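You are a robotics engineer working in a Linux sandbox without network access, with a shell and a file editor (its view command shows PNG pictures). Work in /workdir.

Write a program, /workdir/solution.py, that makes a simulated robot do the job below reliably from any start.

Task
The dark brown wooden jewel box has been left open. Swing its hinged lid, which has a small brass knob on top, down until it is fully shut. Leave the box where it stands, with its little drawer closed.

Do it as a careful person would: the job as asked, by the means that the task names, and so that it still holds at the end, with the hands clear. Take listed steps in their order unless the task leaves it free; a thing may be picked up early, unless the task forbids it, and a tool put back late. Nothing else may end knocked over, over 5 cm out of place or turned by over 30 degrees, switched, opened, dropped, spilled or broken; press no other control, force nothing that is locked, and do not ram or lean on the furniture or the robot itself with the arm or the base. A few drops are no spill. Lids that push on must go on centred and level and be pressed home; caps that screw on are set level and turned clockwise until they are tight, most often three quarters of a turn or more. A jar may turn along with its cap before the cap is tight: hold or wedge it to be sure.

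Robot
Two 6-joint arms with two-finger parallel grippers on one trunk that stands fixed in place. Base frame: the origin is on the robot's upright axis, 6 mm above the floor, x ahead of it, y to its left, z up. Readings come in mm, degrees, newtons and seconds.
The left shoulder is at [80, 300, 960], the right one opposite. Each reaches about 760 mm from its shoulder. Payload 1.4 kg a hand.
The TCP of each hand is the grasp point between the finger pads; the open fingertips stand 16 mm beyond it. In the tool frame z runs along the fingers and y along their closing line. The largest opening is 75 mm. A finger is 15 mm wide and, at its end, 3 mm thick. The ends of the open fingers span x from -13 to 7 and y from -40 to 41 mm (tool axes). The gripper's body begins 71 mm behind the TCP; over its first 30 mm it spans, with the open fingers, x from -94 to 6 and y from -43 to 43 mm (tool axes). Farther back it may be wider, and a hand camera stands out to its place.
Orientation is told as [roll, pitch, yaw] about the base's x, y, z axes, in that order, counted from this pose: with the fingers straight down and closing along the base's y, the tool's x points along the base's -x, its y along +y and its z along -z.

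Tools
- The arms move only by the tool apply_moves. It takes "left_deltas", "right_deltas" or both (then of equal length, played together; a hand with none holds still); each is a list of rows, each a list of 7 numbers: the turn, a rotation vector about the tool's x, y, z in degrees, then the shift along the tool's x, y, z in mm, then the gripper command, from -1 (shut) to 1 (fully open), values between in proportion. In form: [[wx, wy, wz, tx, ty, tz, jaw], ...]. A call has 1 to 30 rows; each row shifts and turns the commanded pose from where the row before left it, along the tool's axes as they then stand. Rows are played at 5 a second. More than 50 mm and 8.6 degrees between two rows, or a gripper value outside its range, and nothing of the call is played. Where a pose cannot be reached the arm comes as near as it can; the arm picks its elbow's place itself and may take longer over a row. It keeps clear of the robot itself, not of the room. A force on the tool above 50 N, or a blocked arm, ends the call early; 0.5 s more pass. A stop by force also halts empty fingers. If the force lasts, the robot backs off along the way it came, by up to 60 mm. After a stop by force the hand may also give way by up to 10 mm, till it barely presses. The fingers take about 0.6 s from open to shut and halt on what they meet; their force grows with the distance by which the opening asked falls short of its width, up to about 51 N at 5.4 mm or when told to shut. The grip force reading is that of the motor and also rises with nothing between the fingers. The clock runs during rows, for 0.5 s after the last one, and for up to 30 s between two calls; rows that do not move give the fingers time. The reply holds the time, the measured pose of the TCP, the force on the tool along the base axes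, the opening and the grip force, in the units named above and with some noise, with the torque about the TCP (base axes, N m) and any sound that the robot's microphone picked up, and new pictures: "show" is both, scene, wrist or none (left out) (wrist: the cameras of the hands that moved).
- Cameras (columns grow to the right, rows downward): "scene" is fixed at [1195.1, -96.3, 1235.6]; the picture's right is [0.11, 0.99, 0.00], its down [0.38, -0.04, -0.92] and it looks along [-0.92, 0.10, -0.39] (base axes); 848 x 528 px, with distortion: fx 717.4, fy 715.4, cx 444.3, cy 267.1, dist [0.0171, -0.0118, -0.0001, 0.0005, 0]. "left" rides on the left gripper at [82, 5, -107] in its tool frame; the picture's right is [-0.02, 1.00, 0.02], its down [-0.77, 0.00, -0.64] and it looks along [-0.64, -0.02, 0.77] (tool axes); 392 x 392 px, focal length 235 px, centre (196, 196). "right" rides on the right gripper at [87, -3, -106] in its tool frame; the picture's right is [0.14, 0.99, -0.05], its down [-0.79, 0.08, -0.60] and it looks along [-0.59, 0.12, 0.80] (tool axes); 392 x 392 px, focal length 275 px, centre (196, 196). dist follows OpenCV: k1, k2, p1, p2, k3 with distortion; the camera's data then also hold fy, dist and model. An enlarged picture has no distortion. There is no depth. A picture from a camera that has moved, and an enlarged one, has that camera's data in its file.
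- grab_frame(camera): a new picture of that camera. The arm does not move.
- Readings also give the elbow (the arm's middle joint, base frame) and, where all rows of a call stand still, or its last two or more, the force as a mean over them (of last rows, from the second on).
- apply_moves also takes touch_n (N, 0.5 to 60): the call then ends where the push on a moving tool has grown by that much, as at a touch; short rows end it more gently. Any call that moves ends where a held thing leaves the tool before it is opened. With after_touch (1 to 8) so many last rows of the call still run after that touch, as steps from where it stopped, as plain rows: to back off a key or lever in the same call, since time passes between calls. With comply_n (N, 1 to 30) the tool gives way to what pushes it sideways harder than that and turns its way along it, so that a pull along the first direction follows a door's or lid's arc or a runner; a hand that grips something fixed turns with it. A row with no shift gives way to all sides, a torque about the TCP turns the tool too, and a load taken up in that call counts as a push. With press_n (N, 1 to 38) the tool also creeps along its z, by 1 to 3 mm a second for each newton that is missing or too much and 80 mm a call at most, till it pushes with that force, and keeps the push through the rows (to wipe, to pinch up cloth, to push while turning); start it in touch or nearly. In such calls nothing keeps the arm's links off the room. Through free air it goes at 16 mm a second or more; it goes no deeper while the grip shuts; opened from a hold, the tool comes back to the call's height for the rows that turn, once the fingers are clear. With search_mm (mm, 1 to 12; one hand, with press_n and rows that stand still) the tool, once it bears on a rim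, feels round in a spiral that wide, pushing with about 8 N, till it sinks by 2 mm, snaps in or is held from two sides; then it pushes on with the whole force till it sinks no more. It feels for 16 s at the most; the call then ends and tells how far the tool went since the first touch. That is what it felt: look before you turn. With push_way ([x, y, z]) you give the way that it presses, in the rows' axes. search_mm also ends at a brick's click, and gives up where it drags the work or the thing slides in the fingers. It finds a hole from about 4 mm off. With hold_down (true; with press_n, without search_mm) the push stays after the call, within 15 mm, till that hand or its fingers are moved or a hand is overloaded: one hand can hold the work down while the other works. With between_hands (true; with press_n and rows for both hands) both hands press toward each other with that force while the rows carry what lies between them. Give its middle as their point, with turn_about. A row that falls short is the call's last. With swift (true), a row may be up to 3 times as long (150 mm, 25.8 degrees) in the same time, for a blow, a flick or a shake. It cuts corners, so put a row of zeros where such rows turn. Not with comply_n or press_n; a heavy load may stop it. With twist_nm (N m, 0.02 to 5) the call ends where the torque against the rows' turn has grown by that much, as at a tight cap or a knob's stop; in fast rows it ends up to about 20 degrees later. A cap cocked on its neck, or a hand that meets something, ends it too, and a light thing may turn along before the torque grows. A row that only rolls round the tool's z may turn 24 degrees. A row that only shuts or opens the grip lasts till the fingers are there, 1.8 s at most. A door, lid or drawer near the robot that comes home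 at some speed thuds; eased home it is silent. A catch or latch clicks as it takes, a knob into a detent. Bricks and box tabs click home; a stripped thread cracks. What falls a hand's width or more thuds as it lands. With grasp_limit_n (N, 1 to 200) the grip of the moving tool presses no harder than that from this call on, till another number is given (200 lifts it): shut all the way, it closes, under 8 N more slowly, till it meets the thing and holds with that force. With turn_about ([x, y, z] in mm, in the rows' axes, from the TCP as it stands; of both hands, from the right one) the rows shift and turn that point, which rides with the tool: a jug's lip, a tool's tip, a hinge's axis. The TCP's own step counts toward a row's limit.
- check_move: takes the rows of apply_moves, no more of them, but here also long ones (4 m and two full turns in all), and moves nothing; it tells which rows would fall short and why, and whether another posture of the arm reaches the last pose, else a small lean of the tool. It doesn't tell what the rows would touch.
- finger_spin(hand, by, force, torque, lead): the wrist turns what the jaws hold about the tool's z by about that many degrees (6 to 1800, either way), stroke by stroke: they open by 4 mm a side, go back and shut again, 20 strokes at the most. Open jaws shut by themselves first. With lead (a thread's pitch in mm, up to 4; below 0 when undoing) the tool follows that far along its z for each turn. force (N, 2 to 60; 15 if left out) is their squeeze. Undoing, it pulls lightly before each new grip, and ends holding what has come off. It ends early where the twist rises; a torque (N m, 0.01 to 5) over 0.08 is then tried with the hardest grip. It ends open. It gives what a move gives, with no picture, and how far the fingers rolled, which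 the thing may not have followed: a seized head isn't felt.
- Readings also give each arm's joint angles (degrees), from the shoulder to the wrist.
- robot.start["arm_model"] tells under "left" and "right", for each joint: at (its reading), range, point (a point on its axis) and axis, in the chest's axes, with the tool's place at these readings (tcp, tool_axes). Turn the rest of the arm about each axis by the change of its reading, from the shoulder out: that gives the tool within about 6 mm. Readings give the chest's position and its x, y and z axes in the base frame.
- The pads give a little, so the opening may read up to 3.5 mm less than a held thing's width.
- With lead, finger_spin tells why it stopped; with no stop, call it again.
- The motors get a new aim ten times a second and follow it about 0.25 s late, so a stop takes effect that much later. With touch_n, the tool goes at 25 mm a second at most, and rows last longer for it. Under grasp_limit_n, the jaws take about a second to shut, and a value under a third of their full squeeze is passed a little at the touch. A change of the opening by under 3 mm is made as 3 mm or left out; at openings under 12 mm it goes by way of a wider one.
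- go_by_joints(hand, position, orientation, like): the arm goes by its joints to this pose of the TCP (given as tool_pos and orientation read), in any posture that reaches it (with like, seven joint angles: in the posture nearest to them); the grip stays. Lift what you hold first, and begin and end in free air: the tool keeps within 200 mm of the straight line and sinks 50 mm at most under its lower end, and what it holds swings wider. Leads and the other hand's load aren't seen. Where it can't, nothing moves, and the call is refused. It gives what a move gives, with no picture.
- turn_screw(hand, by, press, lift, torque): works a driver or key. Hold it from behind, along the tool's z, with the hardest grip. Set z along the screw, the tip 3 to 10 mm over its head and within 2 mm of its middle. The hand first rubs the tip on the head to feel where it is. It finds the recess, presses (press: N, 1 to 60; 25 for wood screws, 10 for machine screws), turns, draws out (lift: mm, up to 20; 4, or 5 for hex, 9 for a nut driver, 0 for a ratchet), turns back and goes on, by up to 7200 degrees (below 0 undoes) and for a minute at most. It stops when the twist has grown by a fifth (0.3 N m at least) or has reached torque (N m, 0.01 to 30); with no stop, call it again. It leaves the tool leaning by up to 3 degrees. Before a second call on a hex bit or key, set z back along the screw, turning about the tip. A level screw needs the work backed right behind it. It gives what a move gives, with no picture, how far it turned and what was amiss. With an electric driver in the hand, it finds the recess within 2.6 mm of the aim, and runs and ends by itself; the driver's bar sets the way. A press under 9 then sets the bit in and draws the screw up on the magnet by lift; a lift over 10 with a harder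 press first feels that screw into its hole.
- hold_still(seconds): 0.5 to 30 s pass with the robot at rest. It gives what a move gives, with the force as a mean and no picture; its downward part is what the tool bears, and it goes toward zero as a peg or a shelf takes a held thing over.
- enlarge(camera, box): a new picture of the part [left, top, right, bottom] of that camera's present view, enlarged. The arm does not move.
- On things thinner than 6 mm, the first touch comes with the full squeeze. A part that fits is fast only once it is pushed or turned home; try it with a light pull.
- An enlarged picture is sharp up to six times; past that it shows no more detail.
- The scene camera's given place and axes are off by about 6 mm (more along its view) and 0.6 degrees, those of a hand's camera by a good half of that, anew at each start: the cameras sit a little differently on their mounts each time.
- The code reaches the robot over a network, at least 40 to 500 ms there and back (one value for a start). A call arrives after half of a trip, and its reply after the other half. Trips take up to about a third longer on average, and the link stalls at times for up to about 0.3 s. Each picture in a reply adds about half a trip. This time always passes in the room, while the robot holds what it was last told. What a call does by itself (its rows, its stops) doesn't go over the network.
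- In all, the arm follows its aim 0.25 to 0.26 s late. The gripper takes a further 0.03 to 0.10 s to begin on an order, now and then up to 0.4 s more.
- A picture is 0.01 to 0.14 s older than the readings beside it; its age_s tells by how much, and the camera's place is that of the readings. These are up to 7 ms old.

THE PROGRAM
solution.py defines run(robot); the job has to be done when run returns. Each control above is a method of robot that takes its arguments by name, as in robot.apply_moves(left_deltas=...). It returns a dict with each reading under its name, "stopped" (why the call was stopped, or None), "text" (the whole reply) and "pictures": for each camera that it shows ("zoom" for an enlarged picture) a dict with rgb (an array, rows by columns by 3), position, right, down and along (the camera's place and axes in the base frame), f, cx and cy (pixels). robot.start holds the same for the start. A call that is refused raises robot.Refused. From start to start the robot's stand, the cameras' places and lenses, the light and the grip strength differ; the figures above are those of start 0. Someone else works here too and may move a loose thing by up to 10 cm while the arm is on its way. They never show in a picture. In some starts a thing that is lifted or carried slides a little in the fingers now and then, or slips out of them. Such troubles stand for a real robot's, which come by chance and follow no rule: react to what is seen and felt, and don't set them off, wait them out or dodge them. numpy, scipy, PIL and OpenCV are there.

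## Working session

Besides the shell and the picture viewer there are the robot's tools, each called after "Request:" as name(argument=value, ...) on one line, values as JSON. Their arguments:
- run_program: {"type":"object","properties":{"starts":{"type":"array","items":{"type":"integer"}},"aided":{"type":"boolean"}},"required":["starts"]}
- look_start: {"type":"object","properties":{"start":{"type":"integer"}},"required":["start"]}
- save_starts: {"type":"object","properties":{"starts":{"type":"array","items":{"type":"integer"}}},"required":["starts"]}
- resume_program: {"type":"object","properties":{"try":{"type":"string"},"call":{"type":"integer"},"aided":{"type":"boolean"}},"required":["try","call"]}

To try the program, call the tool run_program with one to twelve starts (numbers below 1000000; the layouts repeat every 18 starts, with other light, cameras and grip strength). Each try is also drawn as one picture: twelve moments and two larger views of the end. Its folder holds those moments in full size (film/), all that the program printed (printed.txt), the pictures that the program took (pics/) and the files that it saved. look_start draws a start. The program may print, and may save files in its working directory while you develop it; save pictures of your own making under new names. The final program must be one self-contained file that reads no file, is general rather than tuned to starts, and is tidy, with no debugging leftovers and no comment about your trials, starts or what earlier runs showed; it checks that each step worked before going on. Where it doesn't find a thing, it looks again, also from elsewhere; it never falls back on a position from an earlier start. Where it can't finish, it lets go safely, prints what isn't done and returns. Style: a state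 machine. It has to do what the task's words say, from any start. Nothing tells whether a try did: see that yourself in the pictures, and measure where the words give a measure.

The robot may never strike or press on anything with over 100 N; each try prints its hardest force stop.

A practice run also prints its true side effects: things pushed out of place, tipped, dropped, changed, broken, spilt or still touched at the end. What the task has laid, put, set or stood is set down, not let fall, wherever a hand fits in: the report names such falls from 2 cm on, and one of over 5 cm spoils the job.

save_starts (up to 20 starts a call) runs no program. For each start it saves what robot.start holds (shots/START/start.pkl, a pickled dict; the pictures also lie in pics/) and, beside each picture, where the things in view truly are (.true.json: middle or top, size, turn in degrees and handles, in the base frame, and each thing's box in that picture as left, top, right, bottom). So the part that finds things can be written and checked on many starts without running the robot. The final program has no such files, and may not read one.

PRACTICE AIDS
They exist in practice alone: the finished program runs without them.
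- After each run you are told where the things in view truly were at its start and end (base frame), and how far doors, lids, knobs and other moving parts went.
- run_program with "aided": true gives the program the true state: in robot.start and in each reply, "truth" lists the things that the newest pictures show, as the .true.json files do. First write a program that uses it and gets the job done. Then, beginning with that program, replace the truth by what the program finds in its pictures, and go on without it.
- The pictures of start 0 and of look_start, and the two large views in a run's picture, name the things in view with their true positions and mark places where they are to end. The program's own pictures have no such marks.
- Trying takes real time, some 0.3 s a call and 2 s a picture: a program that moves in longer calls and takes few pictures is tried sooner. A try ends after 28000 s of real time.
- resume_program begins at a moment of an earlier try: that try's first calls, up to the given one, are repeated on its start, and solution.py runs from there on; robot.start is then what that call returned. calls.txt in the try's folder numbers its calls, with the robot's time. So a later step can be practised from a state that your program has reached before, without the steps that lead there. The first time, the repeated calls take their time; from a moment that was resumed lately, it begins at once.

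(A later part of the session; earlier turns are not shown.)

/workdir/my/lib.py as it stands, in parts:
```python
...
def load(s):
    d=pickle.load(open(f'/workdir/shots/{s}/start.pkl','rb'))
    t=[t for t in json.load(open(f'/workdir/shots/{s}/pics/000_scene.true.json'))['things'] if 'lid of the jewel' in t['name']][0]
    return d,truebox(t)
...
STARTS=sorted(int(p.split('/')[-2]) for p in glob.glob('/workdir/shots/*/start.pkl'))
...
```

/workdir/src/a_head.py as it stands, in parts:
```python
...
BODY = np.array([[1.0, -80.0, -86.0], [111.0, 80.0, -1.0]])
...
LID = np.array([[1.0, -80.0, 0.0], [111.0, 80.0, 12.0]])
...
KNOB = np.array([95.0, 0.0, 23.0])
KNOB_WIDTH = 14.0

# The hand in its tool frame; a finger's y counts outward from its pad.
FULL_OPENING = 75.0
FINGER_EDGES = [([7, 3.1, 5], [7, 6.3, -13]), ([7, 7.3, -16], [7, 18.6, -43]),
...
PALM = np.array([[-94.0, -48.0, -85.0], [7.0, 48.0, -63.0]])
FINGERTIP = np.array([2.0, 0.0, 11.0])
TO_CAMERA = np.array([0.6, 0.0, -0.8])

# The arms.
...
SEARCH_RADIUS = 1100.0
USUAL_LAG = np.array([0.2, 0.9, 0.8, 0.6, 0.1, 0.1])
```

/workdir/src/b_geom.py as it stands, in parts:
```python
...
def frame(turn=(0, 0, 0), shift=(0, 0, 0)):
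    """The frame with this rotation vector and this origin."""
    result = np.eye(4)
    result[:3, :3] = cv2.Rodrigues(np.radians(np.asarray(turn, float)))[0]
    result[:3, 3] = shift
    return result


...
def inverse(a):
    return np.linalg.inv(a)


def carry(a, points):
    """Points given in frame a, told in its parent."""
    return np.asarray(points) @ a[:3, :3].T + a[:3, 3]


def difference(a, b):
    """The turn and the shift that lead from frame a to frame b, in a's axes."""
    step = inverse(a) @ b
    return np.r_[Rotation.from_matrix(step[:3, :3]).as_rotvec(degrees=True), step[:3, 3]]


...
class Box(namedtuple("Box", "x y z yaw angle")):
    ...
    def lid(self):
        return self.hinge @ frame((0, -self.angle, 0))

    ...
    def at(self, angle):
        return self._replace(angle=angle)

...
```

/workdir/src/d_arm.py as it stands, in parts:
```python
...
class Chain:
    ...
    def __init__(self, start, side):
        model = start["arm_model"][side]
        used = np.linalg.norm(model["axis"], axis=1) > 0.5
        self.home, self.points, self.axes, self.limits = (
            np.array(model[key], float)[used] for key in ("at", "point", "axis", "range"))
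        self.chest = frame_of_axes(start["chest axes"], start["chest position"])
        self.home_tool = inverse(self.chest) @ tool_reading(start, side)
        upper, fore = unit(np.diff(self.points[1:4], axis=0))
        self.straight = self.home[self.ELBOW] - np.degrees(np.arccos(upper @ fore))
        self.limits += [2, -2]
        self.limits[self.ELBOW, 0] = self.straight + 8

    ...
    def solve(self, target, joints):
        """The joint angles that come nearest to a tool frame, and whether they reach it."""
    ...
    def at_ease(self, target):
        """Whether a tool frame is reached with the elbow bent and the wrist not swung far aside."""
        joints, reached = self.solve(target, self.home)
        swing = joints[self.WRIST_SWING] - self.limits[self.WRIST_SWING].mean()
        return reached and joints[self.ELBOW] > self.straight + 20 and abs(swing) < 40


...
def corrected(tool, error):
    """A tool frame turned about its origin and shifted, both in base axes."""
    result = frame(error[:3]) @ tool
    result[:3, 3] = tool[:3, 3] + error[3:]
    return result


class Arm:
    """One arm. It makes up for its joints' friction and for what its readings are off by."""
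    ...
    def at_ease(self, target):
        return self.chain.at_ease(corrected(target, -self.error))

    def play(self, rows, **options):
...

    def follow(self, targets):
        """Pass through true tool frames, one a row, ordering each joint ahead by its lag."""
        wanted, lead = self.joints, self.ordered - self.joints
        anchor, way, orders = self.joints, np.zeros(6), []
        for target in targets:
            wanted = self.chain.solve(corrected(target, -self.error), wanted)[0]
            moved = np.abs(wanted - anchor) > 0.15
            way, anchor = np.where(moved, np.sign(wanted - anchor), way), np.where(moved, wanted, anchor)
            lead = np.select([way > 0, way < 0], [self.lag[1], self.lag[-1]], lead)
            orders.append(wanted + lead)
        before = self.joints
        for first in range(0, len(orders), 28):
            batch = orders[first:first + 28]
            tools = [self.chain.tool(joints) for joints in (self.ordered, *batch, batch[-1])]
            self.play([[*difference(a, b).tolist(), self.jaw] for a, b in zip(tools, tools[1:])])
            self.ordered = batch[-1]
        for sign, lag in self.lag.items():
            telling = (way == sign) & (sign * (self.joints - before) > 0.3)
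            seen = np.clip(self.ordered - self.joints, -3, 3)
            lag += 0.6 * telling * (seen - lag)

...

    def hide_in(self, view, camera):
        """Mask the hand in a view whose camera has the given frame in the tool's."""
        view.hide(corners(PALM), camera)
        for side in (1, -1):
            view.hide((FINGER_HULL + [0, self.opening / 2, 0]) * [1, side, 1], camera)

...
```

Request:
run_program(starts=[14,1], aided=true)

```text
start 14: the program ran to its end; ended at 45 s after 28 calls; force stops 0; side effects: none; picture: runs/010_start14/film.png
truly, at the start (base frame, mm): lid of the jewel box middle [673.0, -23.0, 899.0], turned to 76.8 degrees (shut 0.0, open 100.0); large pearl bead middle [413.0, 341.0, 767.0], turned 40.0 degrees; large pearl bead middle [431.0, 333.0, 767.0], turned 78.0 degrees; large pearl bead middle [425.0, 343.0, 767.0], turned 152.0 degrees; large pearl bead middle [406.0, 350.0, 767.0], turned 78.0 degrees; large pearl bead middle [417.0, 352.0, 767.0], turned -61.0 degrees; pearl dish middle [424.0, 348.0, 770.0], turned -33.0 degrees; large pearl bead middle [410.0, 362.0, 767.0], turned 4.0 degrees; large pearl bead middle [429.0, 354.0, 767.0], turned -97.0 degrees; large pearl bead middle [422.0, 363.0, 767.0], turned 40.0 degrees; large pearl bead middle [441.0, 354.0, 767.0], turned -134.0 degrees; large pearl bead middle [415.0, 373.0, 767.0], turned 115.0 degrees; large pearl bead middle [434.0, 365.0, 767.0], turned 4.0 degrees; large pearl bead middle [427.0, 374.0, 767.0], turned -171.0 degrees; tare key of the scale middle [346.0, 430.0, 777.0], slid to -0.0 (shut 0.0, open 2.0); sorting dish middle [514.0, 446.0, 770.0], turned -39.0 degrees
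truly, at the end (base frame, mm): lid of the jewel box middle [673.0, -23.0, 899.0], turned to 76.8 degrees (shut 0.0, open 100.0); large pearl bead middle [413.0, 341.0, 767.0], turned 40.0 degrees; large pearl bead middle [431.0, 333.0, 767.0], turned 78.0 degrees; large pearl bead middle [425.0, 343.0, 767.0], turned 152.0 degrees; large pearl bead middle [406.0, 350.0, 767.0], turned 78.0 degrees; large pearl bead middle [417.0, 352.0, 767.0], turned -61.0 degrees; pearl dish middle [424.0, 348.0, 770.0], turned -33.0 degrees; large pearl bead middle [410.0, 362.0, 767.0], turned 4.0 degrees; large pearl bead middle [429.0, 354.0, 767.0], turned -97.0 degrees; large pearl bead middle [422.0, 363.0, 767.0], turned 40.0 degrees; large pearl bead middle [441.0, 354.0, 767.0], turned -134.0 degrees; large pearl bead middle [415.0, 373.0, 767.0], turned 115.0 degrees; large pearl bead middle [434.0, 365.0, 767.0], turned 4.0 degrees; large pearl bead middle [427.0, 374.0, 767.0], turned -171.0 degrees; tare key of the scale middle [346.0, 430.0, 777.0], slid to -0.0 (shut 0.0, open 2.0); jewel box middle [708.0, -57.0, 800.0], turned 46.0 degrees
truly, parts that move: lid of the jewel box turns from 0 (shut) to 100 (open) degrees: 76.8 at the start, 76.8 to 76.8 on the way, 76.8 at the end; tare key of the scale slides from 0 (shut) to 2 (open) mm: -0 at the start, -0 to -0 on the way, -0 at the end

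start 1: the program ran to its end; ended at 52 s after 27 calls; force stops 0; side effects: none; picture: runs/010_start1/film.png
truly, at the start (base frame, mm): lid of the jewel box middle [688.0, 111.0, 896.0], turned to 87.7 degrees (shut 0.0, open 100.0); large pearl bead middle [450.0, 455.0, 765.0], turned 32.0 degrees; large pearl bead middle [453.0, 467.0, 765.0], turned 106.0 degrees; large pearl bead middle [472.0, 463.0, 765.0], turned 180.0 degrees; large pearl bead middle [443.0, 474.0, 765.0], turned -5.0 degrees; pearl dish middle [456.0, 471.0, 767.0], turned -79.0 degrees; large pearl bead middle [464.0, 471.0, 765.0], turned -143.0 degrees; large pearl bead middle [454.0, 478.0, 765.0], turned -106.0 degrees; large pearl bead middle [475.0, 475.0, 765.0], turned -42.0 degrees; large pearl bead middle [445.0, 486.0, 765.0], turned 32.0 degrees; large pearl bead middle [465.0, 483.0, 765.0], turned -5.0 degrees; large pearl bead middle [456.0, 490.0, 765.0], turned -42.0 degrees; large pearl bead middle [477.0, 487.0, 765.0], turned 143.0 degrees; large pearl bead middle [467.0, 495.0, 765.0], turned 69.0 degrees; tare key of the scale middle [331.0, 527.0, 774.0], slid to -0.0 (shut 0.0, open 2.0); faceted bead middle [632.0, 355.0, 761.0], turned 0.0 degrees
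truly, at the end (base frame, mm): lid of the jewel box middle [688.0, 111.0, 896.0], turned to 87.7 degrees (shut 0.0, open 100.0); jewel box middle [734.0, 73.0, 797.0], turned 51.0 degrees; beading line middle [684.0, 290.0, 757.0]; crystal bead middle [703.0, 306.0, 759.0], turned -120.0 degrees; pearl bead middle [710.0, 302.0, 759.0], turned 74.0 degrees; crystal bead middle [718.0, 302.0, 759.0], turned 105.0 degrees; pearl bead middle [726.0, 305.0, 759.0], turned 121.0 degrees; speckled bead middle [689.0, 332.0, 761.0], turned -122.0 degrees; oval bead middle [763.0, 280.0, 760.0], turned 47.0 degrees; speckled bead middle [735.0, 309.0, 759.0], turned 96.0 degrees; faceted bead middle [756.0, 290.0, 760.0], turned 33.0 degrees; faceted bead middle [751.0, 297.0, 760.0], turned 38.0 degrees; flower pendant middle [776.0, 261.0, 759.0], turned -39.0 degrees; speckled bead middle [744.0, 305.0, 759.0], turned 51.0 degrees; faceted bead middle [632.0, 355.0, 761.0], turned 0.0 degrees; small crystal bead middle [676.0, 356.0, 758.0], turned -33.0 degrees
truly, parts that move: lid of the jewel box turns from 0 (shut) to 100 (open) degrees: 87.7 at the start, 87.7 to 87.7 on the way, 87.7 at the end; tare key of the scale slides from 0 (shut) to 2 (open) mm: -0 at the start, -0 to -0 on the way, -0 at the end
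```

```bash
cd /workdir && for s in 14 1; do grep -v '^$' runs/010_start$s/printed.txt | cut -c1-200 | sed 's/\] \[[-0-9., ]*\]$/]/'; done
```

```text
FIND []
PLAN [664.3 -22.8 841.6 -45.2  76.8]
APPROACH [664.3 -22.8 841.6 -45.2  76.8]
  move t=6.6 n=5 left-over [-0.   0.   0.1 -0.2 -0.1  2.4] F [-2.3, 0.4, -2.6] op 75.0 true [ 0.   0.   0.   0.  76.8]
  move t=14.5 n=30 left-over [-0.1 -0.2 -0.2 -1.5 -0.8 -0.2] F [-1.7, -3.0, 1.5] op 75.0 true [ 0.   0.   0.   0.  76.8]
  sight [-4.1 -0.1 -0.7 -9.4 -5.1  4.6 77.2] share 0.99 n 145 knob in tool [-30.6   8.9 117.5]
learned {1: array([0.23, 0.77, 0.8 , 0.28, 0.1 , 0.1 ]), -1: array([-0.2 , -0.9 , -0.48, -0.39, -0.1 , -0.13])}
  move t=17.7 n=7 left-over [-0.28 -0.27  0.09 -0.42  1.1  -0.08] F [-5.5, -4.2, 2.9] op 75.0 true [ 0.   0.   0.   0.  76.8]
learned {1: array([0.23, 0.74, 0.8 , 0.28, 0.1 , 0.1 ]), -1: array([-0.2 , -0.9 , -0.37, -0.33, -0.32,  0.02])} [ 42.35  67.71  70.53 -64.1  133.08 -69.  ]
d +3.0 n 3 moved [ 2.66  3.45 -3.49  2.13  2.25  2.61] lag [0.13 0.27 0.19 0.59 0.29 0.51]
d +0.0 n 2 moved [ 0.    0.   -0.01  0.    0.    0.  ] lag [0.13 0.27 0.19 0.58 0.29 0.51]
d -4.0 n 4 moved [-3.68 -2.73  3.78 -3.11 -3.54 -3.43] lag [-0.18 -1.    0.41 -0.3  -0.17 -0.06]
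d +0.0 n 2 moved [ 0.    0.   -0.01  0.01  0.    0.  ] lag [-0.18 -1.01  0.42 -0.31 -0.18 -0.06]
d +4.0 n 4 moved [ 3.45  2.34 -3.07  3.42  3.37  3.77] lag [ 0.37  0.66 -0.5   0.27  0.45  0.18]
d -0.5 n 1 moved [-0.17 -0.03  0.02 -0.01 -0.01 -0.22] lag [ 0.04  0.19 -0.02 -0.22 -0.04 -0.11]
d -0.5 n 1 moved [-0.24  0.12 -0.16 -0.3  -0.25 -0.37] lag [-0.21 -0.44  0.63 -0.42 -0.29 -0.23]
d -0.5 n 1 moved [-0.62 -0.13  0.53 -0.12 -0.48 -0.24] lag [-0.09 -0.8   0.6  -0.8  -0.31 -0.49]
d -0.5 n 1 moved [-0.35 -0.21  0.59 -0.62 -0.37 -0.7 ] lag [-0.24 -1.09  0.51 -0.67 -0.44 -0.29]
d -0.5 n 1 moved [-0.49 -0.39  0.24 -0.29 -0.51 -0.69] lag [-0.26 -1.2   0.77 -0.89 -0.43 -0.1 ]
d -0.5 n 1 moved [-0.5  -0.35  0.2  -1.03 -0.45 -0.55] lag [-0.25 -1.36  1.07 -0.36 -0.48 -0.05]
d -0.2 n 1 moved [-0.1  -0.06  0.15 -0.07 -0.09  0.03] lag [-0.35 -1.5   1.13 -0.49 -0.58 -0.28]
d -0.2 n 1 moved [-0.27 -0.4   0.28  0.06 -0.22  0.01] lag [-0.28 -1.29  1.04 -0.75 -0.56 -0.49]
d -0.2 n 1 moved [-0.18 -0.18  0.42 -0.29 -0.23 -0.7 ] lag [-0.3  -1.31  0.82 -0.66 -0.53  0.01]
d +2.0 n 1 moved [ 1.43  0.06 -0.96  1.69  1.02  1.72] lag [ 0.27  0.63 -0.22 -0.35  0.45  0.29]
d +0.2 n 1 moved [ 0.18 -0.12  0.12  0.   -0.02  0.01] lag [ 0.29  0.95 -0.55 -0.15  0.66  0.48]
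d +0.2 n 1 moved [ 0.27  0.3  -0.29 -0.    0.38  0.54] lag [ 0.22  0.85 -0.45  0.05  0.49  0.14]
d +0.2 n 1 moved [ 0.15  0.51 -0.57 -0.07  0.11 -0.  ] lag [ 0.27  0.54 -0.08  0.32  0.58  0.34]
d +0.2 n 1 moved [ 0.25  0.3  -0.28  0.08  0.25  0.21] lag [0.22 0.44 0.   0.45 0.54 0.33]
d -2.0 n 1 moved [-1.48 -0.1   1.71 -1.11 -1.26 -1.28] lag [-0.3  -1.46  0.29 -0.44 -0.21 -0.39]
d -2.0 n 10 moved [-2.11 -2.24  1.59 -1.65 -1.88 -2.13] lag [-0.19 -1.22  0.7  -0.79 -0.33 -0.26]
FIND []
PLAN [696.3 104.5 832.  -38.3  88. ]
APPROACH [696.3 104.5 832.  -38.3  88. ]
  move t=6.9 n=5 left-over [ 0.   0.3  0.  -0.8  0.4  4.2] F [0.7, -0.1, -1.4] op 75.0 true [ 0.   0.   0.   0.  87.7]
  move t=12.6 n=22 left-over [ 0.4 -0.4  0.4 -5.8 -2.2 -0.3] F [0.6, 0.1, 1.7] op 75.0 true [ 0.   0.   0.   0.  87.7]
  sight [-1.6  3.3  0.9  2.9 -4.8 -7.9 86.2] share 1.00 n 145 knob in tool [-81.9  -9.2 110.1]
learned {1: array([0.2 , 0.68, 0.47, 0.3 , 0.1 , 0.1 ]), -1: array([-0.15, -0.63, -0.58, -0.36, -0.32, -0.1 ])}
  move t=16.8 n=8 left-over [-0.33 -0.21 -0.18  0.15  0.83 -0.29] F [-4.4, 0.9, 2.1] op 75.0 true [ 0.   0.   0.   0.  87.7]
learned {1: array([0.19, 0.72, 0.47, 0.3 , 0.32, 0.26]), -1: array([-0.15, -0.63, -0.48, -0.59, -0.32, -0.1 ])} [  3.48  40.3  107.38 -56.57  54.56  14.44]
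d +3.0 n 3 moved [ 3.    3.08 -3.06  2.07  3.1   3.08] lag [ 0.19  0.66 -0.35  0.19  0.36  0.29]
d +0.0 n 2 moved [-0.   -0.01 -0.    0.02 -0.    0.  ] lag [ 0.19  0.67 -0.34  0.17  0.36  0.29]
d -4.0 n 4 moved [-3.56 -2.51  3.28 -3.39 -3.   -3.45] lag [-0.25 -0.82  0.37 -0.43 -0.64 -0.26]
d +0.0 n 2 moved [-0.  0. -0.  0. -0.  0.] lag [-0.25 -0.82  0.38 -0.43 -0.63 -0.26]
d +4.0 n 4 moved [ 3.46  2.47 -3.07  3.09  2.82  3.33] lag [ 0.29  0.71 -0.55  0.48  0.55  0.41]
d -0.5 n 1 moved [-0.16 -0.06 -0.03 -0.08  0.06  0.01] lag [-0.05  0.27 -0.02  0.06 -0.02 -0.1 ]
d -0.5 n 1 moved [-0.4  -0.    0.04 -0.01 -0.49 -0.45] lag [-0.15 -0.22  0.44 -0.44 -0.03 -0.16]
d -0.5 n 1 moved [-0.52 -0.06  0.58 -0.32 -0.13 -0.54] lag [-0.13 -0.66  0.36 -0.62 -0.4  -0.12]
d -0.5 n 1 moved [-0.49 -0.51  0.45 -0.38 -0.72 -0.35] lag [-0.15 -0.66  0.41 -0.74 -0.17 -0.27]
d -0.5 n 1 moved [-0.4  -0.4   0.65 -0.69 -0.14 -0.62] lag [-0.25 -0.75  0.25 -0.55 -0.54 -0.15]
d -0.5 n 1 moved [-0.65 -0.62  0.37 -0.47 -0.86 -0.36] lag [-0.1  -0.64  0.38 -0.58 -0.17 -0.28]
d -0.2 n 1 moved [-0.1  -0.08  0.23 -0.32 -0.08 -0.3 ] lag [-0.2  -0.76  0.35 -0.46 -0.3  -0.18]
d -0.2 n 1 moved [-0.17 -0.21  0.05  0.02 -0.06 -0.02] lag [-0.23 -0.75  0.5  -0.68 -0.44 -0.37]
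d -0.2 n 1 moved [-0.14 -0.28  0.47 -0.28  0.07 -0.25] lag [-0.29 -0.67  0.23 -0.6  -0.71 -0.32]
d +2.0 n 1 moved [ 1.54  0.29 -1.48  1.49  1.09  1.24] lag [ 0.18  1.04 -0.29 -0.09  0.2   0.43]
d +0.2 n 1 moved [ 0.19  0.43 -0.07  0.15 -0.07  0.28] lag [ 0.19  0.81 -0.42 -0.04  0.47  0.35]
d +0.2 n 1 moved [ 0.24  0.1  -0.06 -0.01  0.24 -0.01] lag [ 0.15  0.91 -0.56  0.17  0.44  0.57]
d +0.2 n 1 moved [0.28 0.26 0.01 0.07 0.63 0.62] lag [ 0.07  0.85 -0.76  0.31  0.01  0.15]
d +0.2 n 1 moved [ 0.11  0.31 -0.28  0.03  0.    0.07] lag [ 0.16  0.74 -0.68  0.48  0.21  0.28]
d -2.0 n 1 moved [-1.56 -0.34  1.09 -1.26 -1.37 -1.33] lag [-0.29 -0.92  0.23 -0.26 -0.42 -0.39]
d -2.0 n 10 moved [-2.03 -2.34  2.11 -1.62 -2.02 -2.09] lag [-0.26 -0.58  0.12 -0.65 -0.4  -0.3 ]
```

```bash
cd /workdir && python3 - <<'EOF'
import re,numpy as np
np.set_printoptions(suppress=True,precision=2,linewidth=200)
for s in (14,1):
    prev=None;o=np.zeros(6)
    for l in open(f'runs/010_start{s}/printed.txt'):
        if l.startswith('d '):
            d=float(l.split()[1]);a=[np.array(x.replace(',',' ').split(),float) for x in re.findall(r'\[([^\]]*)\]',l)]
            j=np.delete(a[2],2)
            if prev is None: j0=j;l0=a[1]
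            else:
                o+=d*np.array([1,1,-1,1,1,1]);print(d,j-prev,'lag',o-(j-j0)+l0)
            prev=j
EOF
head -c 1500 runs/010_start14/calls.txt
```

```text
0.0 [0. 0. 0. 0. 0. 0.] lag [0.13 0.27 0.19 0.59 0.29 0.51]
-4.0 [-3.7 -2.7  3.7 -3.1 -3.5 -3.4] lag [-0.17 -1.03  0.49 -0.31 -0.21 -0.09]
0.0 [0. 0. 0. 0. 0. 0.] lag [-0.17 -1.03  0.49 -0.31 -0.21 -0.09]
4.0 [ 3.5  2.3 -3.   3.3  3.3  3.8] lag [ 0.33  0.67 -0.51  0.39  0.49  0.11]
-0.5 [-0.2  0.   0.   0.1  0.  -0.3] lag [ 0.03  0.17 -0.01 -0.21 -0.01 -0.09]
-0.5 [-0.3  0.   0.  -0.3 -0.3 -0.2] lag [-0.17 -0.33  0.49 -0.41 -0.21 -0.39]
-0.5 [-0.6  0.   0.3 -0.1 -0.4 -0.3] lag [-0.07 -0.83  0.69 -0.81 -0.31 -0.59]
-0.5 [-0.3 -0.3  0.8 -0.6 -0.4 -0.7] lag [-0.27 -1.03  0.39 -0.71 -0.41 -0.39]
-0.5 [-0.5 -0.4  0.1 -0.4 -0.4 -0.8] lag [-0.27 -1.13  0.79 -0.81 -0.51 -0.09]
-0.5 [-0.5 -0.3  0.3 -1.  -0.6 -0.4] lag [-0.27 -1.33  0.99 -0.31 -0.41 -0.19]
-0.2 [-0.1 -0.1  0.1  0.  -0.1  0. ] lag [-0.37 -1.43  1.09 -0.51 -0.51 -0.39]
-0.2 [-0.3 -0.4  0.3  0.  -0.2  0. ] lag [-0.27 -1.23  0.99 -0.71 -0.51 -0.59]
-0.2 [-0.1 -0.2  0.3 -0.3 -0.2 -0.8] lag [-0.37 -1.23  0.89 -0.61 -0.51  0.01]
2.0 [ 1.4  0.1 -0.9  1.7  1.   1.8] lag [ 0.23  0.67 -0.21 -0.31  0.49  0.21]
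0.2 [0.2 0.  0.  0.  0.1 0. ] lag [ 0.23  0.87 -0.41 -0.11  0.59  0.41]
0.2 [ 0.2  0.2 -0.2  0.   0.3  0.6] lag [ 0.23  0.87 -0.41  0.09  0.49  0.01]
0.2 [ 0.2  0.5 -0.6  0.   0.1  0. ] lag [ 0.23  0.57 -0.01  0.29  0.59  0.21]
0.2 [ 0.2  0.3 -0.3  0.1  0.2  0.2] lag [0.23 0.47 0.09 0.39 0.59 0.21]
-2.0 [-1.5 -0.1  1.8 -1.1 -1.3 -1.3] lag [-0.27 -1.43  0.29 -0.51 -0.11 -0.49]
-2.0 [-2.1 -2.3  1.6 -1.8 -1.8 -2.1] lag [-0.17 -1.13  0.69 -0.71 -0.31 -0.39]
0.0 [0. 0. 0. 0. 0. 0.] lag [ 0.19  0.66 -0.35  0.19  0.36  0.29]
-4.0 [-3.6 -2.5  3.2 -3.4 -3.1 -3.5] lag [-0.21 -0.84  0.45 -0.41 -0.54 -0.21]
0.0 [0. 0. 0. 0. 0. 0.] lag [-0.21 -0.84  0.45 -0.41 -0.54 -0.21]
4.0 [ 3.4  2.5 -3.1  3.1  2.7  3.4] lag [ 0.39  0.66 -0.45  0.49  0.76  0.39]
-0.5 [-0.1 -0.1  0.  -0.1  0.   0. ] lag [-0.01  0.26  0.05  0.09  0.26 -0.11]
-0.5 [-0.4  0.   0.   0.  -0.3 -0.4] lag [-0.11 -0.24  0.55 -0.41  0.06 -0.21]
-0.5 [-0.5 -0.1  0.6 -0.3 -0.3 -0.6] lag [-0.11 -0.64  0.45 -0.61 -0.14 -0.11]
-0.5 [-0.5 -0.5  0.4 -0.3 -0.6 -0.3] lag [-0.11 -0.64  0.55 -0.81 -0.04 -0.31]
-0.5 [-0.4 -0.4  0.7 -0.8 -0.2 -0.7] lag [-0.21 -0.74  0.35 -0.51 -0.34 -0.11]
-0.5 [-0.6 -0.7  0.4 -0.4 -0.8 -0.3] lag [-0.11 -0.54  0.45 -0.61 -0.04 -0.31]
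-0.2 [-0.1  0.   0.2 -0.4  0.  -0.3] lag [-0.21 -0.74  0.45 -0.41 -0.24 -0.21]
-0.2 [-0.2 -0.2  0.1  0.  -0.1  0. ] lag [-0.21 -0.74  0.55 -0.61 -0.34 -0.41]
-0.2 [-0.2 -0.2  0.4 -0.3  0.  -0.2] lag [-0.21 -0.74  0.35 -0.51 -0.54 -0.41]
2.0 [ 1.6  0.2 -1.5  1.5  1.   1.2] lag [ 0.19  1.06 -0.15 -0.01  0.46  0.39]
0.2 [0.2 0.4 0.  0.2 0.1 0.3] lag [ 0.19  0.86 -0.35 -0.01  0.56  0.29]
0.2 [ 0.2  0.2 -0.1  0.   0.2  0. ] lag [ 0.19  0.86 -0.45  0.19  0.56  0.49]
0.2 [ 0.3  0.2 -0.1  0.1  0.5  0.6] lag [ 0.09  0.86 -0.55  0.29  0.26  0.09]
0.2 [ 0.1  0.3 -0.2  0.   0.1  0. ] lag [ 0.19  0.76 -0.55  0.49  0.36  0.29]
-2.0 [-1.5 -0.3  1.2 -1.3 -1.3 -1.3] lag [-0.31 -0.94  0.25 -0.21 -0.34 -0.41]
-2.0 [-2.1 -2.4  2.  -1.6 -2.  -2.1] lag [-0.21 -0.54  0.25 -0.61 -0.34 -0.31]
1 0.1 s grab_frame
2 4.6 s grab_frame
3 6.6 s apply_moves
4 13.2 s apply_moves
5 14.5 s apply_moves
6 14.7 s grab_frame
7 17.7 s apply_moves
8 19.2 s apply_moves
9 20.6 s apply_moves
10 22.3 s apply_moves
11 23.6 s apply_moves
12 25.3 s apply_moves
13 26.4 s apply_moves
14 27.5 s apply_moves
15 28.6 s apply_moves
16 29.8 s apply_moves
17 30.9 s apply_moves
18 32.0 s apply_moves
19 33.1 s apply_moves
20 34.2 s apply_moves
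21 35.3 s apply_moves
22 36.4 s apply_moves
23 37.5 s apply_moves
24 38.6 s apply_moves
25 39.7 s apply_moves
26 40.9 s apply_moves
27 42.1 s apply_moves
28 45.0 s apply_moves
```

```bash
cd /workdir && python3 - <<'EOF'
import json,glob,collections
c=collections.Counter();tall={}
for f in glob.glob('shots/*/pics/*.true.json'):
    s=int(f.split('/')[1])
    for t in json.load(open(f))['things']:
        if 'drawer of the jewel' in t['name']: c[t.get('now')]+=1; ex=t
        if 'size' in t and 'middle' in t and 'jewel' not in t['name']:
            top=t['middle'][2]+t['size'][2]/2
            if top>800 and t['middle'][0]<720 and t['middle'][1]<520: tall.setdefault((s%18,t['name']),(t['middle'],t['size']))
print(c,ex)
for k in sorted(tall): print(k,tall[k])
EOF
cat my/t_plan.py my/t_scene.py; nproc
```

```text
from lib import *
import time,types
for s in range(18):
    d,t=load(s);rb=types.SimpleNamespace(start=d);o=f'{s:2d}';t0=time.time()
    for h in('left','right'):
        a=Arm(rb,h);p=plan_pinch(a,t)
        o+=f' | {h} '+(f'{p.bearing:.0f} {p.open_dive} {p.shut_dive} {a.chain.solve(p.tool(t),a.joints)[0].round()} far {a.chain.solve(p.tool(t,20,80,50),a.joints)[1]}' if p else 'None')
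    print(o,round(time.time()-t0,1))
bad=0
for s in STARTS:
    d,t=load(s);rb=types.SimpleNamespace(start=d)
    for h in('left','right'):
        a=Arm(rb,h);m=fit_mount(View(d['pictures'][h]),a.mount,a.opening)
        if m is None or s==41: print(s,h,m is not None and difference(a.mount,m))
from lib import *
import time,multiprocessing as mp
def one(s):
    d,t=load(s);t0=time.time();v=View(d['pictures']['scene']);f=find_box(v)
    if f is not None and not isinstance(f,Fit): f=fit_box(v,f,(3,))
    return s,None if f is None else (f.values-t,f.share,f.count),time.time()-t0
if __name__=='__main__':
    cv2.setNumThreads(0)
    E=[]
    for s,r,dt in mp.Pool(2).imap(one,STARTS):
        if r is None or r[1]<.9 or np.abs(r[0][:3]).max()>20 or np.abs(r[0][3:]).max()>2 or s<6: print(s,r,round(dt,1))
        if r: E.append(np.r_[r[0],r[1]*100,r[2],dt])
    print(np.median(E,0),np.std(E,0),np.min(E,0),np.max(E,0),sep='\n')
2Traceback (most recent call last):
  File "<stdin>", line 10, in <module>
NameError: name 'ex' is not defined. Did you mean: 'hex'?
```

```bash
cd /workdir && grep -l drawer shots/*/pics/*.true.json | wc -l; grep -h -o '"name": "[^"]*drawer[^"]*"' shots/*/pics/*.true.json | sort | uniq -c; python3 - <<'EOF'
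import json,glob,collections
tall={}
for f in glob.glob('shots/*/pics/*.true.json'):
    s=int(f.split('/')[1])
    for t in json.load(open(f))['things']:
        if 'size' in t and 'middle' in t and 'jewel box' not in t['name']:
            top=t['middle'][2]+t['size'][2]/2
            if top>800 and t['middle'][0]<800 and t['middle'][1]<600: tall.setdefault((s%18,t['name']),(t['middle'],t['size']))
for k in sorted(tall): print(k,tall[k])
EOF
cd my && OMP_NUM_THREADS=1 python3 t_scene.py
```

```text
0
0 (array([ 3.6,  0.1,  1.4, -0.9,  0. ]), np.float64(0.9372384937238494), 224) 1.0
1 (array([ 5.3, -4.6, -7.9,  0.6,  0.4]), np.float64(0.9528985507246377), 263) 2.6
2 (array([ 5.6, -2.4,  5.6, -0. , -0.4]), np.float64(0.8630705394190872), 208) 2.4
3 (array([-9.6,  3.8, -6.5,  0.3, -0.4]), np.float64(0.9640883977900553), 349) 1.7
4 (array([16.1, -6.2,  3.7,  0. , -0.5]), np.float64(0.9547038327526133), 274) 1.0
5 (array([-13.4,   9.2,  -2.1,   0.4,  -0.3]), np.float64(0.9826732673267327), 397) 2.4
10 (array([-4.5,  8.8,  8.8, -0.8, -0.8]), np.float64(0.8917378917378918), 313) 3.2
15 (array([-0.6,  4.1,  4.4,  0.4, -0.7]), np.float64(0.8618421052631579), 262) 6.8
18 (array([-0.1,  2.7,  8.3, -1. , -0.5]), np.float64(0.8703703703703703), 235) 3.4
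21 (array([-1. ,  4.5, -1.7,  0. , -0.7]), np.float64(0.885593220338983), 209) 2.3
28 (array([ -3.7,  -4.4, -10.1,   0.4,   0.7]), np.float64(0.8484848484848485), 280) 2.7
43 (array([17.4, -1.9,  9.7, -0.9, -0.3]), np.float64(0.8893805309734514), 201) 1.0
44 (array([12. ,  1.1, -5.1, -0.6,  0.2]), np.float64(0.8966565349544073), 295) 5.3
45 (array([ 5.6,  4.4,  0.6, -0.1,  0. ]), np.float64(0.8922413793103449), 207) 4.9
46 (array([-2.9,  0.5,  1.6, -1. , -0.1]), np.float64(0.8602620087336245), 197) 1.4
50 (array([ 1.9, -4.9, -8.3,  0.1,  0.3]), np.float64(0.8617886178861789), 212) 2.9
61 (array([ -6.9,   6.5, -12.2,  -0.6,   0.2]), np.float64(0.8934426229508197), 218) 2.5
70 (array([ -4.9,   1.6, -11.2,   0.9,   0.2]), np.float64(0.8883928571428571), 199) 1.0
71 (array([-7.5,  7.7, 10.4, -0.5, -0.5]), np.float64(0.8674242424242424), 229) 3.9
[ -0.2   1.7  -1.4  -0.    0.   95.7 274.    2.3]
[ 6.9  5.2  5.8  0.6  0.4  4.2 49.2  1.5]
[-13.4  -8.4 -12.2  -1.7  -0.8  84.8 190.    0.9]
[ 17.4  14.1  11.6   1.    0.7 100.  399.    6.8]
```

```bash
cd /workdir && cp -r src my/src_v1 && python3 - <<'EOF'
import re
def sub(path, old, new):
    s=open(path).read(); assert s.count(old)==1,(path,old); open(path,'w').write(s.replace(old,new))

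sub('src/a_head.py','''KNOB_WIDTH = 14.0
''','''KNOB_WIDTH = 14.0
PUSH_SPOT = np.array([62.0, 0.0, 12.0])
SHUT_ANGLE = 2.5
''')
sub('src/a_head.py','''FINGERTIP = np.array([2.0, 0.0, 11.0])
TO_CAMERA = np.array([0.6, 0.0, -0.8])
''','''PAD = np.array([0.0, 0.0, 8.0])
FINGERTIP = np.array([6.0, 0.0, 15.0])
IN_PLAIN_VIEW = np.array([-33.0, 0.0, 205.0])
TO_CAMERA = np.array([0.6, 0.0, -0.8])
CAMERA_ROOM = 26.0
READY_OPENING = 36.0
PINCH_FORCE = 4.0
''')
sub('src/a_head.py','''USUAL_LAG = np.array([0.2, 0.9, 0.8, 0.6, 0.1, 0.1])
''','''USUAL_LAG = np.array([0.22, 0.85, 0.55, 0.45, 0.35, 0.25])

PINCH_ATTEMPTS, ATTEMPTS = 3, 5
''')

s=open('src/d_arm.py').read()
a=s.index('    def follow(self, targets):'); b=s.index('    def hide_in(self')
s=s[:a]+'''    def joints_for(self, target, near):
        return self.chain.solve(corrected(target, -self.error), near)[0]

    def order(self, postures):
        """Order these joint angles, one set a row."""
        for first in range(0, len(postures), 29):
            batch = postures[first:first + 29]
            tools = [self.chain.tool(joints) for joints in (self.ordered, *batch, batch[-1])]
            self.play([[*difference(a, b).tolist(), self.jaw] for a, b in zip(tools, tools[1:])])
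            self.ordered = batch[-1]

    def follow(self, targets):
        """Pass through true tool frames, one a row, ordering each joint ahead by its lag.
        Tells which way each joint went last."""
        wanted, lead = self.joints, self.ordered - self.joints
        anchor, way, postures = self.joints, np.zeros(6), []
        for target in targets:
            wanted = self.joints_for(target, wanted)
            moved = np.abs(wanted - anchor) > 0.15
            way, anchor = np.where(moved, np.sign(wanted - anchor), way), np.where(moved, wanted, anchor)
            lead = np.select([way > 0, way < 0], [self.lag[1], self.lag[-1]], lead)
            postures.append(wanted + lead)
        self.order(postures)
        return way

    def go(self, target, stride=25.0):
        """Go straight through free air to a true tool frame, and learn the joints' lag from it."""
        before, start, step = self.joints, self.tool, difference(self.tool, target)
        count = int(max(np.linalg.norm(step[:3]) / 3.5, np.linalg.norm(step[3:]) / stride)) + 2
        shares = np.sin(np.linspace(0, np.pi / 2, count + 1)[1:]) ** 2
        way = self.follow([start @ frame(share * step[:3], share * step[3:]) for share in shares])
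        for sign, lag in self.lag.items():
            telling = (way == sign) & (sign * (self.joints - before) > 0.5)
            lag += 0.4 * telling * (np.clip(self.ordered - self.joints, -3, 3) - lag)

    def nudge(self, target):
        """Work off a small miss. Only part of the lag is made up at once, so as not to overshoot."""
        for _ in range(5):
            if np.linalg.norm(difference(self.tool, target)[3:]) < 2.0:
                break
            miss = self.joints_for(target, self.joints) - self.joints
            lead = self.ordered - self.joints
            lead = np.select([miss > 0.15, miss < -0.15], [np.maximum(lead, 0.5 * self.lag[1]),
                                                           np.minimum(lead, 0.5 * self.lag[-1])], lead)
            self.order([self.joints + 0.8 * miss + lead])

    def rise_to(self, height):
        if self.tool[2, 3] < height - 10:
            self.go(frame(shift=(0, 0, height - self.tool[2, 3])) @ self.tool)

    def park(self, inward=0.0):
        """Hold the hand up before its shoulder, looking ahead or turned inward by so much."""
        turn = -np.sign(self.chain.shoulder[1]) * inward
        self.rise_to(self.chain.shoulder[2] + 40)
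        self.go(frame((0, 0, turn), self.chain.shoulder) @ frame((0, 140, 0), (300, 0, 110)))

'''+s[b:]
s=s.replace('''        self.home_tool = inverse''','''        self.shoulder = carry(self.chest, self.points[0])
        self.home_tool = inverse''')
open('src/d_arm.py','w').write(s)
EOF
cat > src/e_plan.py <<'EOF'


# ---------------------------------------------------------------- planning

class Hold(namedtuple("Hold", "spot pad bearing shut_dive open_dive open_angle")):
    """How the hand rides on the lid: the point pad of the tool stays at the lid's point spot.

    The fingers point along bearing in the lid's plane and slope towards it by a dive that goes
    from open_dive to shut_dive, so a held knob only turns about the jaws' closing line.
    """

    def tool(self, box, steeper=0.0, back=0.0, off=0.0):
        """The tool's frame; back is a step along the camera's line of sight, off one off the lid."""
        dive = np.interp(box.angle, [0, max(1, self.open_angle)], [self.shut_dive, self.open_dive])
        return (box.lid @ frame((0, 0, self.bearing), self.spot + [0, 0, off])
                @ frame((0, 90 + dive + steeper, 0)) @ frame(shift=back * TO_CAMERA - self.pad))


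def bearing_of(arm, box, spot):
    """The way from the arm's shoulder to a spot on the shut lid, against the way the box faces."""
    outward = spot - carry(inverse(box.hinge), arm.chain.shoulder)
    return np.degrees(np.arctan2(outward[1], outward[0]))


def workable(arm, box, hold):
    """Whether the arm reaches a hold with its camera clear of the box and of the table."""
    tool = hold.tool(box)
    camera = (inverse(box.hinge) @ tool @ arm.mount)[:3, 3]
    room = min(np.linalg.norm(camera - np.clip(camera, BODY[0], LID[1])), camera[2] - BODY[0, 2] - 10)
    return room > CAMERA_ROOM and arm.at_ease(tool)


def plan_hold(arm, box, spot, pad, last_angle=0.0):
    """The steepest hold that the arm can keep from the lid's present angle to the last, or None."""
    hold = Hold(spot, pad, bearing_of(arm, box, spot), 0, 0, box.angle)
    for name, dives, angle in (("open_dive", range(90, 15, -5), box.angle),
                               ("shut_dive", (35, 30, 25, 21, 18, 15, 12), last_angle)):
        choices = (hold._replace(**{name: dive}) for dive in dives)
        hold = next((choice for choice in choices if workable(arm, box.at(angle), choice)), None)
        if hold is None:
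            break
    return hold


def lookout(arm, box):
    """A tool frame well clear of the box from which the hand's camera sees all of it."""
    middle = LID.mean(axis=0)
    return Hold(middle, IN_PLAIN_VIEW, bearing_of(arm, box, middle), 50, 50, 0).tool(box.at(0))
EOF
cd my && cat > t_plan.py <<'EOF'
from lib import *
import time,types
for s in STARTS:
    d,t=load(s);rb=types.SimpleNamespace(start=d);o=f'{s:2d} {np.array(t)}';t0=time.time()
    for h in('left','right'):
        a=Arm(rb,h);p=plan_hold(a,t,KNOB,PAD)
        if s==0: print(a.chain.shoulder,a.chain.limits.T)
        if p:
            c=(inverse(t.hinge)@p.tool(t.at(0))@a.mount)[:3,3]
        o+=f' | {h} '+(f'{p.bearing:.0f} {p.open_dive} {p.shut_dive} cam {c} far {a.chain.solve(p.tool(t,20,80,50),a.joints)[1]} look {a.chain.solve(lookout(a,t),a.joints)[1]}' if p else 'None')
    if s<18 or o.count('None')==2 or 'False' in o: print(o,round(time.time()-t0,1))
EOF
OMP_NUM_THREADS=1 python3 t_plan.py
```

```text
[ 60. 300. 919.] [[-146.   -86.    21.8  -86.     4.  -116. ]
 [ 171.   116.   173.    86.   176.   116. ]]
[  60. -300.  919.] [[-146.   -86.    21.7  -86.     4.  -116. ]
 [ 171.   116.   173.    86.   176.   116. ]]
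 0 [676.   65.  830.  -41.3  80. ] | left 18 90 18 cam [-34.8 -35.5 -18.8] far True look True | right 65 40 15 cam [  42.6 -121.9  -30.9] far True look True 0.3
 1 [691.  109.  840.  -38.9  87.7] | left 19 90 18 cam [-39.1 -35.9 -23.9] far True look True | right None 0.3
 2 [667.   89.  842.  -38.9  76.2] | left 17 90 21 cam [-42.7 -29.3 -16.2] far True look True | right 65 40 15 cam [  41.1 -118.1  -22. ] far True look True 0.2
 3 [656.   59.  839.  -47.8  72.9] | left 23 90 25 cam [-41.  -45.2  -6.9] far True look True | right 71 35 25 cam [  61.  -132.9   -0.8] far True look True 0.2
 4 [668.  101.  828.  -39.7  88. ] | left 19 90 25 cam [-39.6 -40.9  -6.9] far True look True | right 66 30 12 cam [  46.  -124.   -34.4] far True look True 0.3
 5 [690.   40.  826.  -41.3  77.6] | left None | right 63 40 15 cam [  47.  -125.3  -27.7] far True look True 0.3
 6 [668.  -18.  828.  -48.7  84.2] | left None | right 66 40 30 cam [  47.9 -136.4    8.5] far True look True 0.2
 7 [661.  -1. 844. -47.  80.] | left 18 90 12 cam [-32.8 -32.9 -34.5] far True look True | right 66 35 30 cam [  49.  -129.2   11.5] far True look True 0.2
 8 [613.  131.  837.  -38.5  72.2] | left 18 90 35 cam [-44.4 -41.1  22.3] far True look True | right 69 35 25 cam [  51.1 -138.1   -7.5] far True look True 0.2
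 9 [661.   47.  843.  -42.2  83.5] | left 17 90 21 cam [-39.1 -36.4 -10.4] far True look True | right 65 40 25 cam [  43.9 -131.6    0.1] far True look True 0.2
10 [660.   -6.  827.  -49.5  72.7] | left None | right 68 35 35 cam [  44.  -131.8   24.7] far True look True 0.2
11 [601.   78.  829.  -40.5  83. ] | left 16 90 35 cam [-39.9 -29.1  23.1] far True look True | right 68 35 35 cam [  46.  -129.2   23.3] far True look True 0.1
12 [672.   58.  832.  -39.7  73.1] | left 16 90 18 cam [-42.4 -25.1 -24.2] far True look True | right 63 40 18 cam [  44.9 -128.4  -22.8] far True look True 0.2
13 [695.  41. 837. -45.  80.] | left None | right 66 40 15 cam [  51.5 -121.9  -21.9] far True look True 0.3
14 [668.  -18.  843.  -44.2  76.8] | left None | right 62 40 30 cam [  29.4 -127.8    6.8] far True look True 0.2
15 [645.   86.  840.  -39.3  84.7] | left 17 90 30 cam [-42.9 -28.3  11.2] far True look True | right 66 40 21 cam [  47.4 -126.    -8. ] far True look True 0.2
16 [669.    9.  835.  -43.   86.4] | left None | right 63 40 25 cam [  36.6 -126.5   -6.7] far True look True 0.2
17 [596.  26. 831. -45.  80.] | left 16 90 35 cam [-47.2 -34.3  19.5] far True look True | right 68 35 35 cam [  52.7 -138.7   18.1] far True look True 0.1
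```

```bash
cd /workdir && ls -la src && cat src/f_job.py | head -30 && sed -n 75,200p src/d_arm.py
```

```text
total 56
drwxr-xr-x 2 agent agent  4096 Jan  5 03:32 .
drwxr-xr-x 8 agent agent  4096 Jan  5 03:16 ..
-rw-r--r-- 1 agent agent  1866 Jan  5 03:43 a_head.py
-rw-r--r-- 1 agent agent  4437 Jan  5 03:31 b_geom.py
-rw-r--r-- 1 agent agent 10545 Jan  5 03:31 c_vision.py
-rw-r--r-- 1 agent agent  9322 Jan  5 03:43 d_arm.py
-rw-r--r-- 1 agent agent  2369 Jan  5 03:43 e_plan.py
-rw-r--r-- 1 agent agent  2672 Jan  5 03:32 f_job.py
-rw-r--r-- 1 agent agent  2674 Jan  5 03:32 z_dev.py


# ---------------------------------------------------------------- the job

class State(Enum):
    FIND = auto()
    PLAN = auto()
    APPROACH = auto()
    AIM = auto()
    PINCH = auto()
    SWING = auto()
    RELEASE = auto()
    CHECK = auto()
    END = auto()


class Job:
    def __init__(self, robot):
        self.robot = robot
        self.arms = [Arm(robot, side) for side in ("left", "right")]

    def scene(self):
        return View(self.robot.grab_frame(camera="scene")["pictures"]["scene"])

    def sight(self, spread, sweep=0):
        fit = self.arm.sight(self.box, spread, sweep)
        self.arm.error, self.box = fit.values[:6], self.box.at(fit.values[6])

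    def find(self):
        self.box = find_box(self.scene())
class Arm:
    """One arm. It makes up for its joints' friction and for what its readings are off by."""

    def __init__(self, robot, side):
        self.robot, self.side = robot, side
        self.chain = Chain(robot.start, side)
        self.joints = self.ordered = self.chain.home
        self.lag = {1: USUAL_LAG.copy(), -1: -USUAL_LAG}
        self.error = np.zeros(6)
        self.jaw = 1.0
        self.take_readings(robot.start)
        self.mount = inverse(self.reading) @ View(robot.start["pictures"][side]).camera
        self.calibrated = False

    def take_readings(self, reply):
        self.reading = tool_reading(reply, self.side)
        self.joints = self.chain.solve(self.reading, self.ordered)[0]
        self.opening = reply[f"{self.side}_opening"]

    @property
    def tool(self):
        """Where the tool truly is, as far as is known."""
        return corrected(self.reading, self.error)

    def at_ease(self, target):
        return self.chain.at_ease(corrected(target, -self.error))

    def play(self, rows, **options):
        try:
            reply = self.robot.apply_moves(**{f"{self.side}_deltas": rows}, **options)
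        except self.robot.Refused as refusal:
            raise Blocked(str(refusal)) from refusal
        self.take_readings(reply)
        if reply["stopped"]:
            self.ordered = self.joints
            raise Blocked(reply["stopped"])

    def set_opening(self, opening, **options):
        self.jaw = 2 * opening / FULL_OPENING - 1
        self.play([[0.0] * 6 + [self.jaw]] * 3, **options)

    def joints_for(self, target, near):
        return self.chain.solve(corrected(target, -self.error), near)[0]

    def order(self, postures):
        """Order these joint angles, one set a row."""
        for first in range(0, len(postures), 29):
            batch = postures[first:first + 29]
            tools = [self.chain.tool(joints) for joints in (self.ordered, *batch, batch[-1])]
            self.play([[*difference(a, b).tolist(), self.jaw] for a, b in zip(tools, tools[1:])])
            self.ordered = batch[-1]

    def follow(self, targets):
        """Pass through true tool frames, one a row, ordering each joint ahead by its lag.
        Tells which way each joint went last."""
        wanted, lead = self.joints, self.ordered - self.joints
        anchor, way, postures = self.joints, np.zeros(6), []
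        for target in targets:
            wanted = self.joints_for(target, wanted)
            moved = np.abs(wanted - anchor) > 0.15
            way, anchor = np.where(moved, np.sign(wanted - anchor), way), np.where(moved, wanted, anchor)
            lead = np.select([way > 0, way < 0], [self.lag[1], self.lag[-1]], lead)
            postures.append(wanted + lead)
        self.order(postures)
        return way

    def go(self, target, stride=25.0):
        """Go straight through free air to a true tool frame, and learn the joints' lag from it."""
        before, start, step = self.joints, self.tool, difference(self.tool, target)
        count = int(max(np.linalg.norm(step[:3]) / 3.5, np.linalg.norm(step[3:]) / stride)) + 2
        shares = np.sin(np.linspace(0, np.pi / 2, count + 1)[1:]) ** 2
        way = self.follow([start @ frame(share * step[:3], share * step[3:]) for share in shares])
        for sign, lag in self.lag.items():
            telling = (way == sign) & (sign * (self.joints - before) > 0.5)
            lag += 0.4 * telling * (np.clip(self.ordered - self.joints, -3, 3) - lag)

    def nudge(self, target):
        """Work off a small miss. Only part of the lag is made up at once, so as not to overshoot."""
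        for _ in range(5):
            if np.linalg.norm(difference(self.tool, target)[3:]) < 2.0:
                break
            miss = self.joints_for(target, self.joints) - self.joints
            lead = self.ordered - self.joints
            lead = np.select([miss > 0.15, miss < -0.15], [np.maximum(lead, 0.5 * self.lag[1]),
                                                           np.minimum(lead, 0.5 * self.lag[-1])], lead)
            self.order([self.joints + 0.8 * miss + lead])

    def rise_to(self, height):
        if self.tool[2, 3] < height - 10:
            self.go(frame(shift=(0, 0, height - self.tool[2, 3])) @ self.tool)

    def park(self, inward=0.0):
        """Hold the hand up before its shoulder, looking ahead or turned inward by so much."""
        turn = -np.sign(self.chain.shoulder[1]) * inward
        self.rise_to(self.chain.shoulder[2] + 40)
        self.go(frame((0, 0, turn), self.chain.shoulder) @ frame((0, 140, 0), (300, 0, 110)))

    def hide_in(self, view, camera):
        """Mask the hand in a view whose camera has the given frame in the tool's."""
        view.hide(corners(PALM), camera)
        for side in (1, -1):
            view.hide((FINGER_HULL + [0, self.opening / 2, 0]) * [1, side, 1], camera)

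    def look(self):
        """A new view from the hand's camera, which is calibrated on the way if it isn't yet."""
        view = View(self.robot.grab_frame(camera=self.side)["pictures"][self.side])
        if not self.calibrated and self.opening > 0.9 * FULL_OPENING:
            mount = fit_mount(view, self.mount, self.opening)
            if mount is not None:
                self.mount, self.calibrated = mount, True
        view.camera = self.tool @ self.mount
        self.hide_in(view, self.mount)
        return view

    def sight(self, box, spread, sweep=0):
        """Fit the readings' error (six values) and the lid's angle to a new view of the box.
        sweep widens the search to cameras that are turned that much."""
        view = self.look()
        outline = box_outline(view, lambda v: (box.at(v[6]), corrected(self.reading, v[:6]) @ self.mount))
        guess = np.r_[self.error, box.angle]
        turns = {(a * sweep, b * sweep) for a in (-1, 0, 1) for b in (-1, 0, 1)}
        fits = [fit_outline(view, view.wood_traits, outline, guess, np.repeat(spread, [3, 3, 1]),
                            (24, 16, 10, 6, 3, 3), guess + np.r_[view.camera[:3, :2] @ turn, 0, 0, 0, 0])
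                for turn in turns]
        return max(fits, key=lambda fit: fit.share * fit.count)
```

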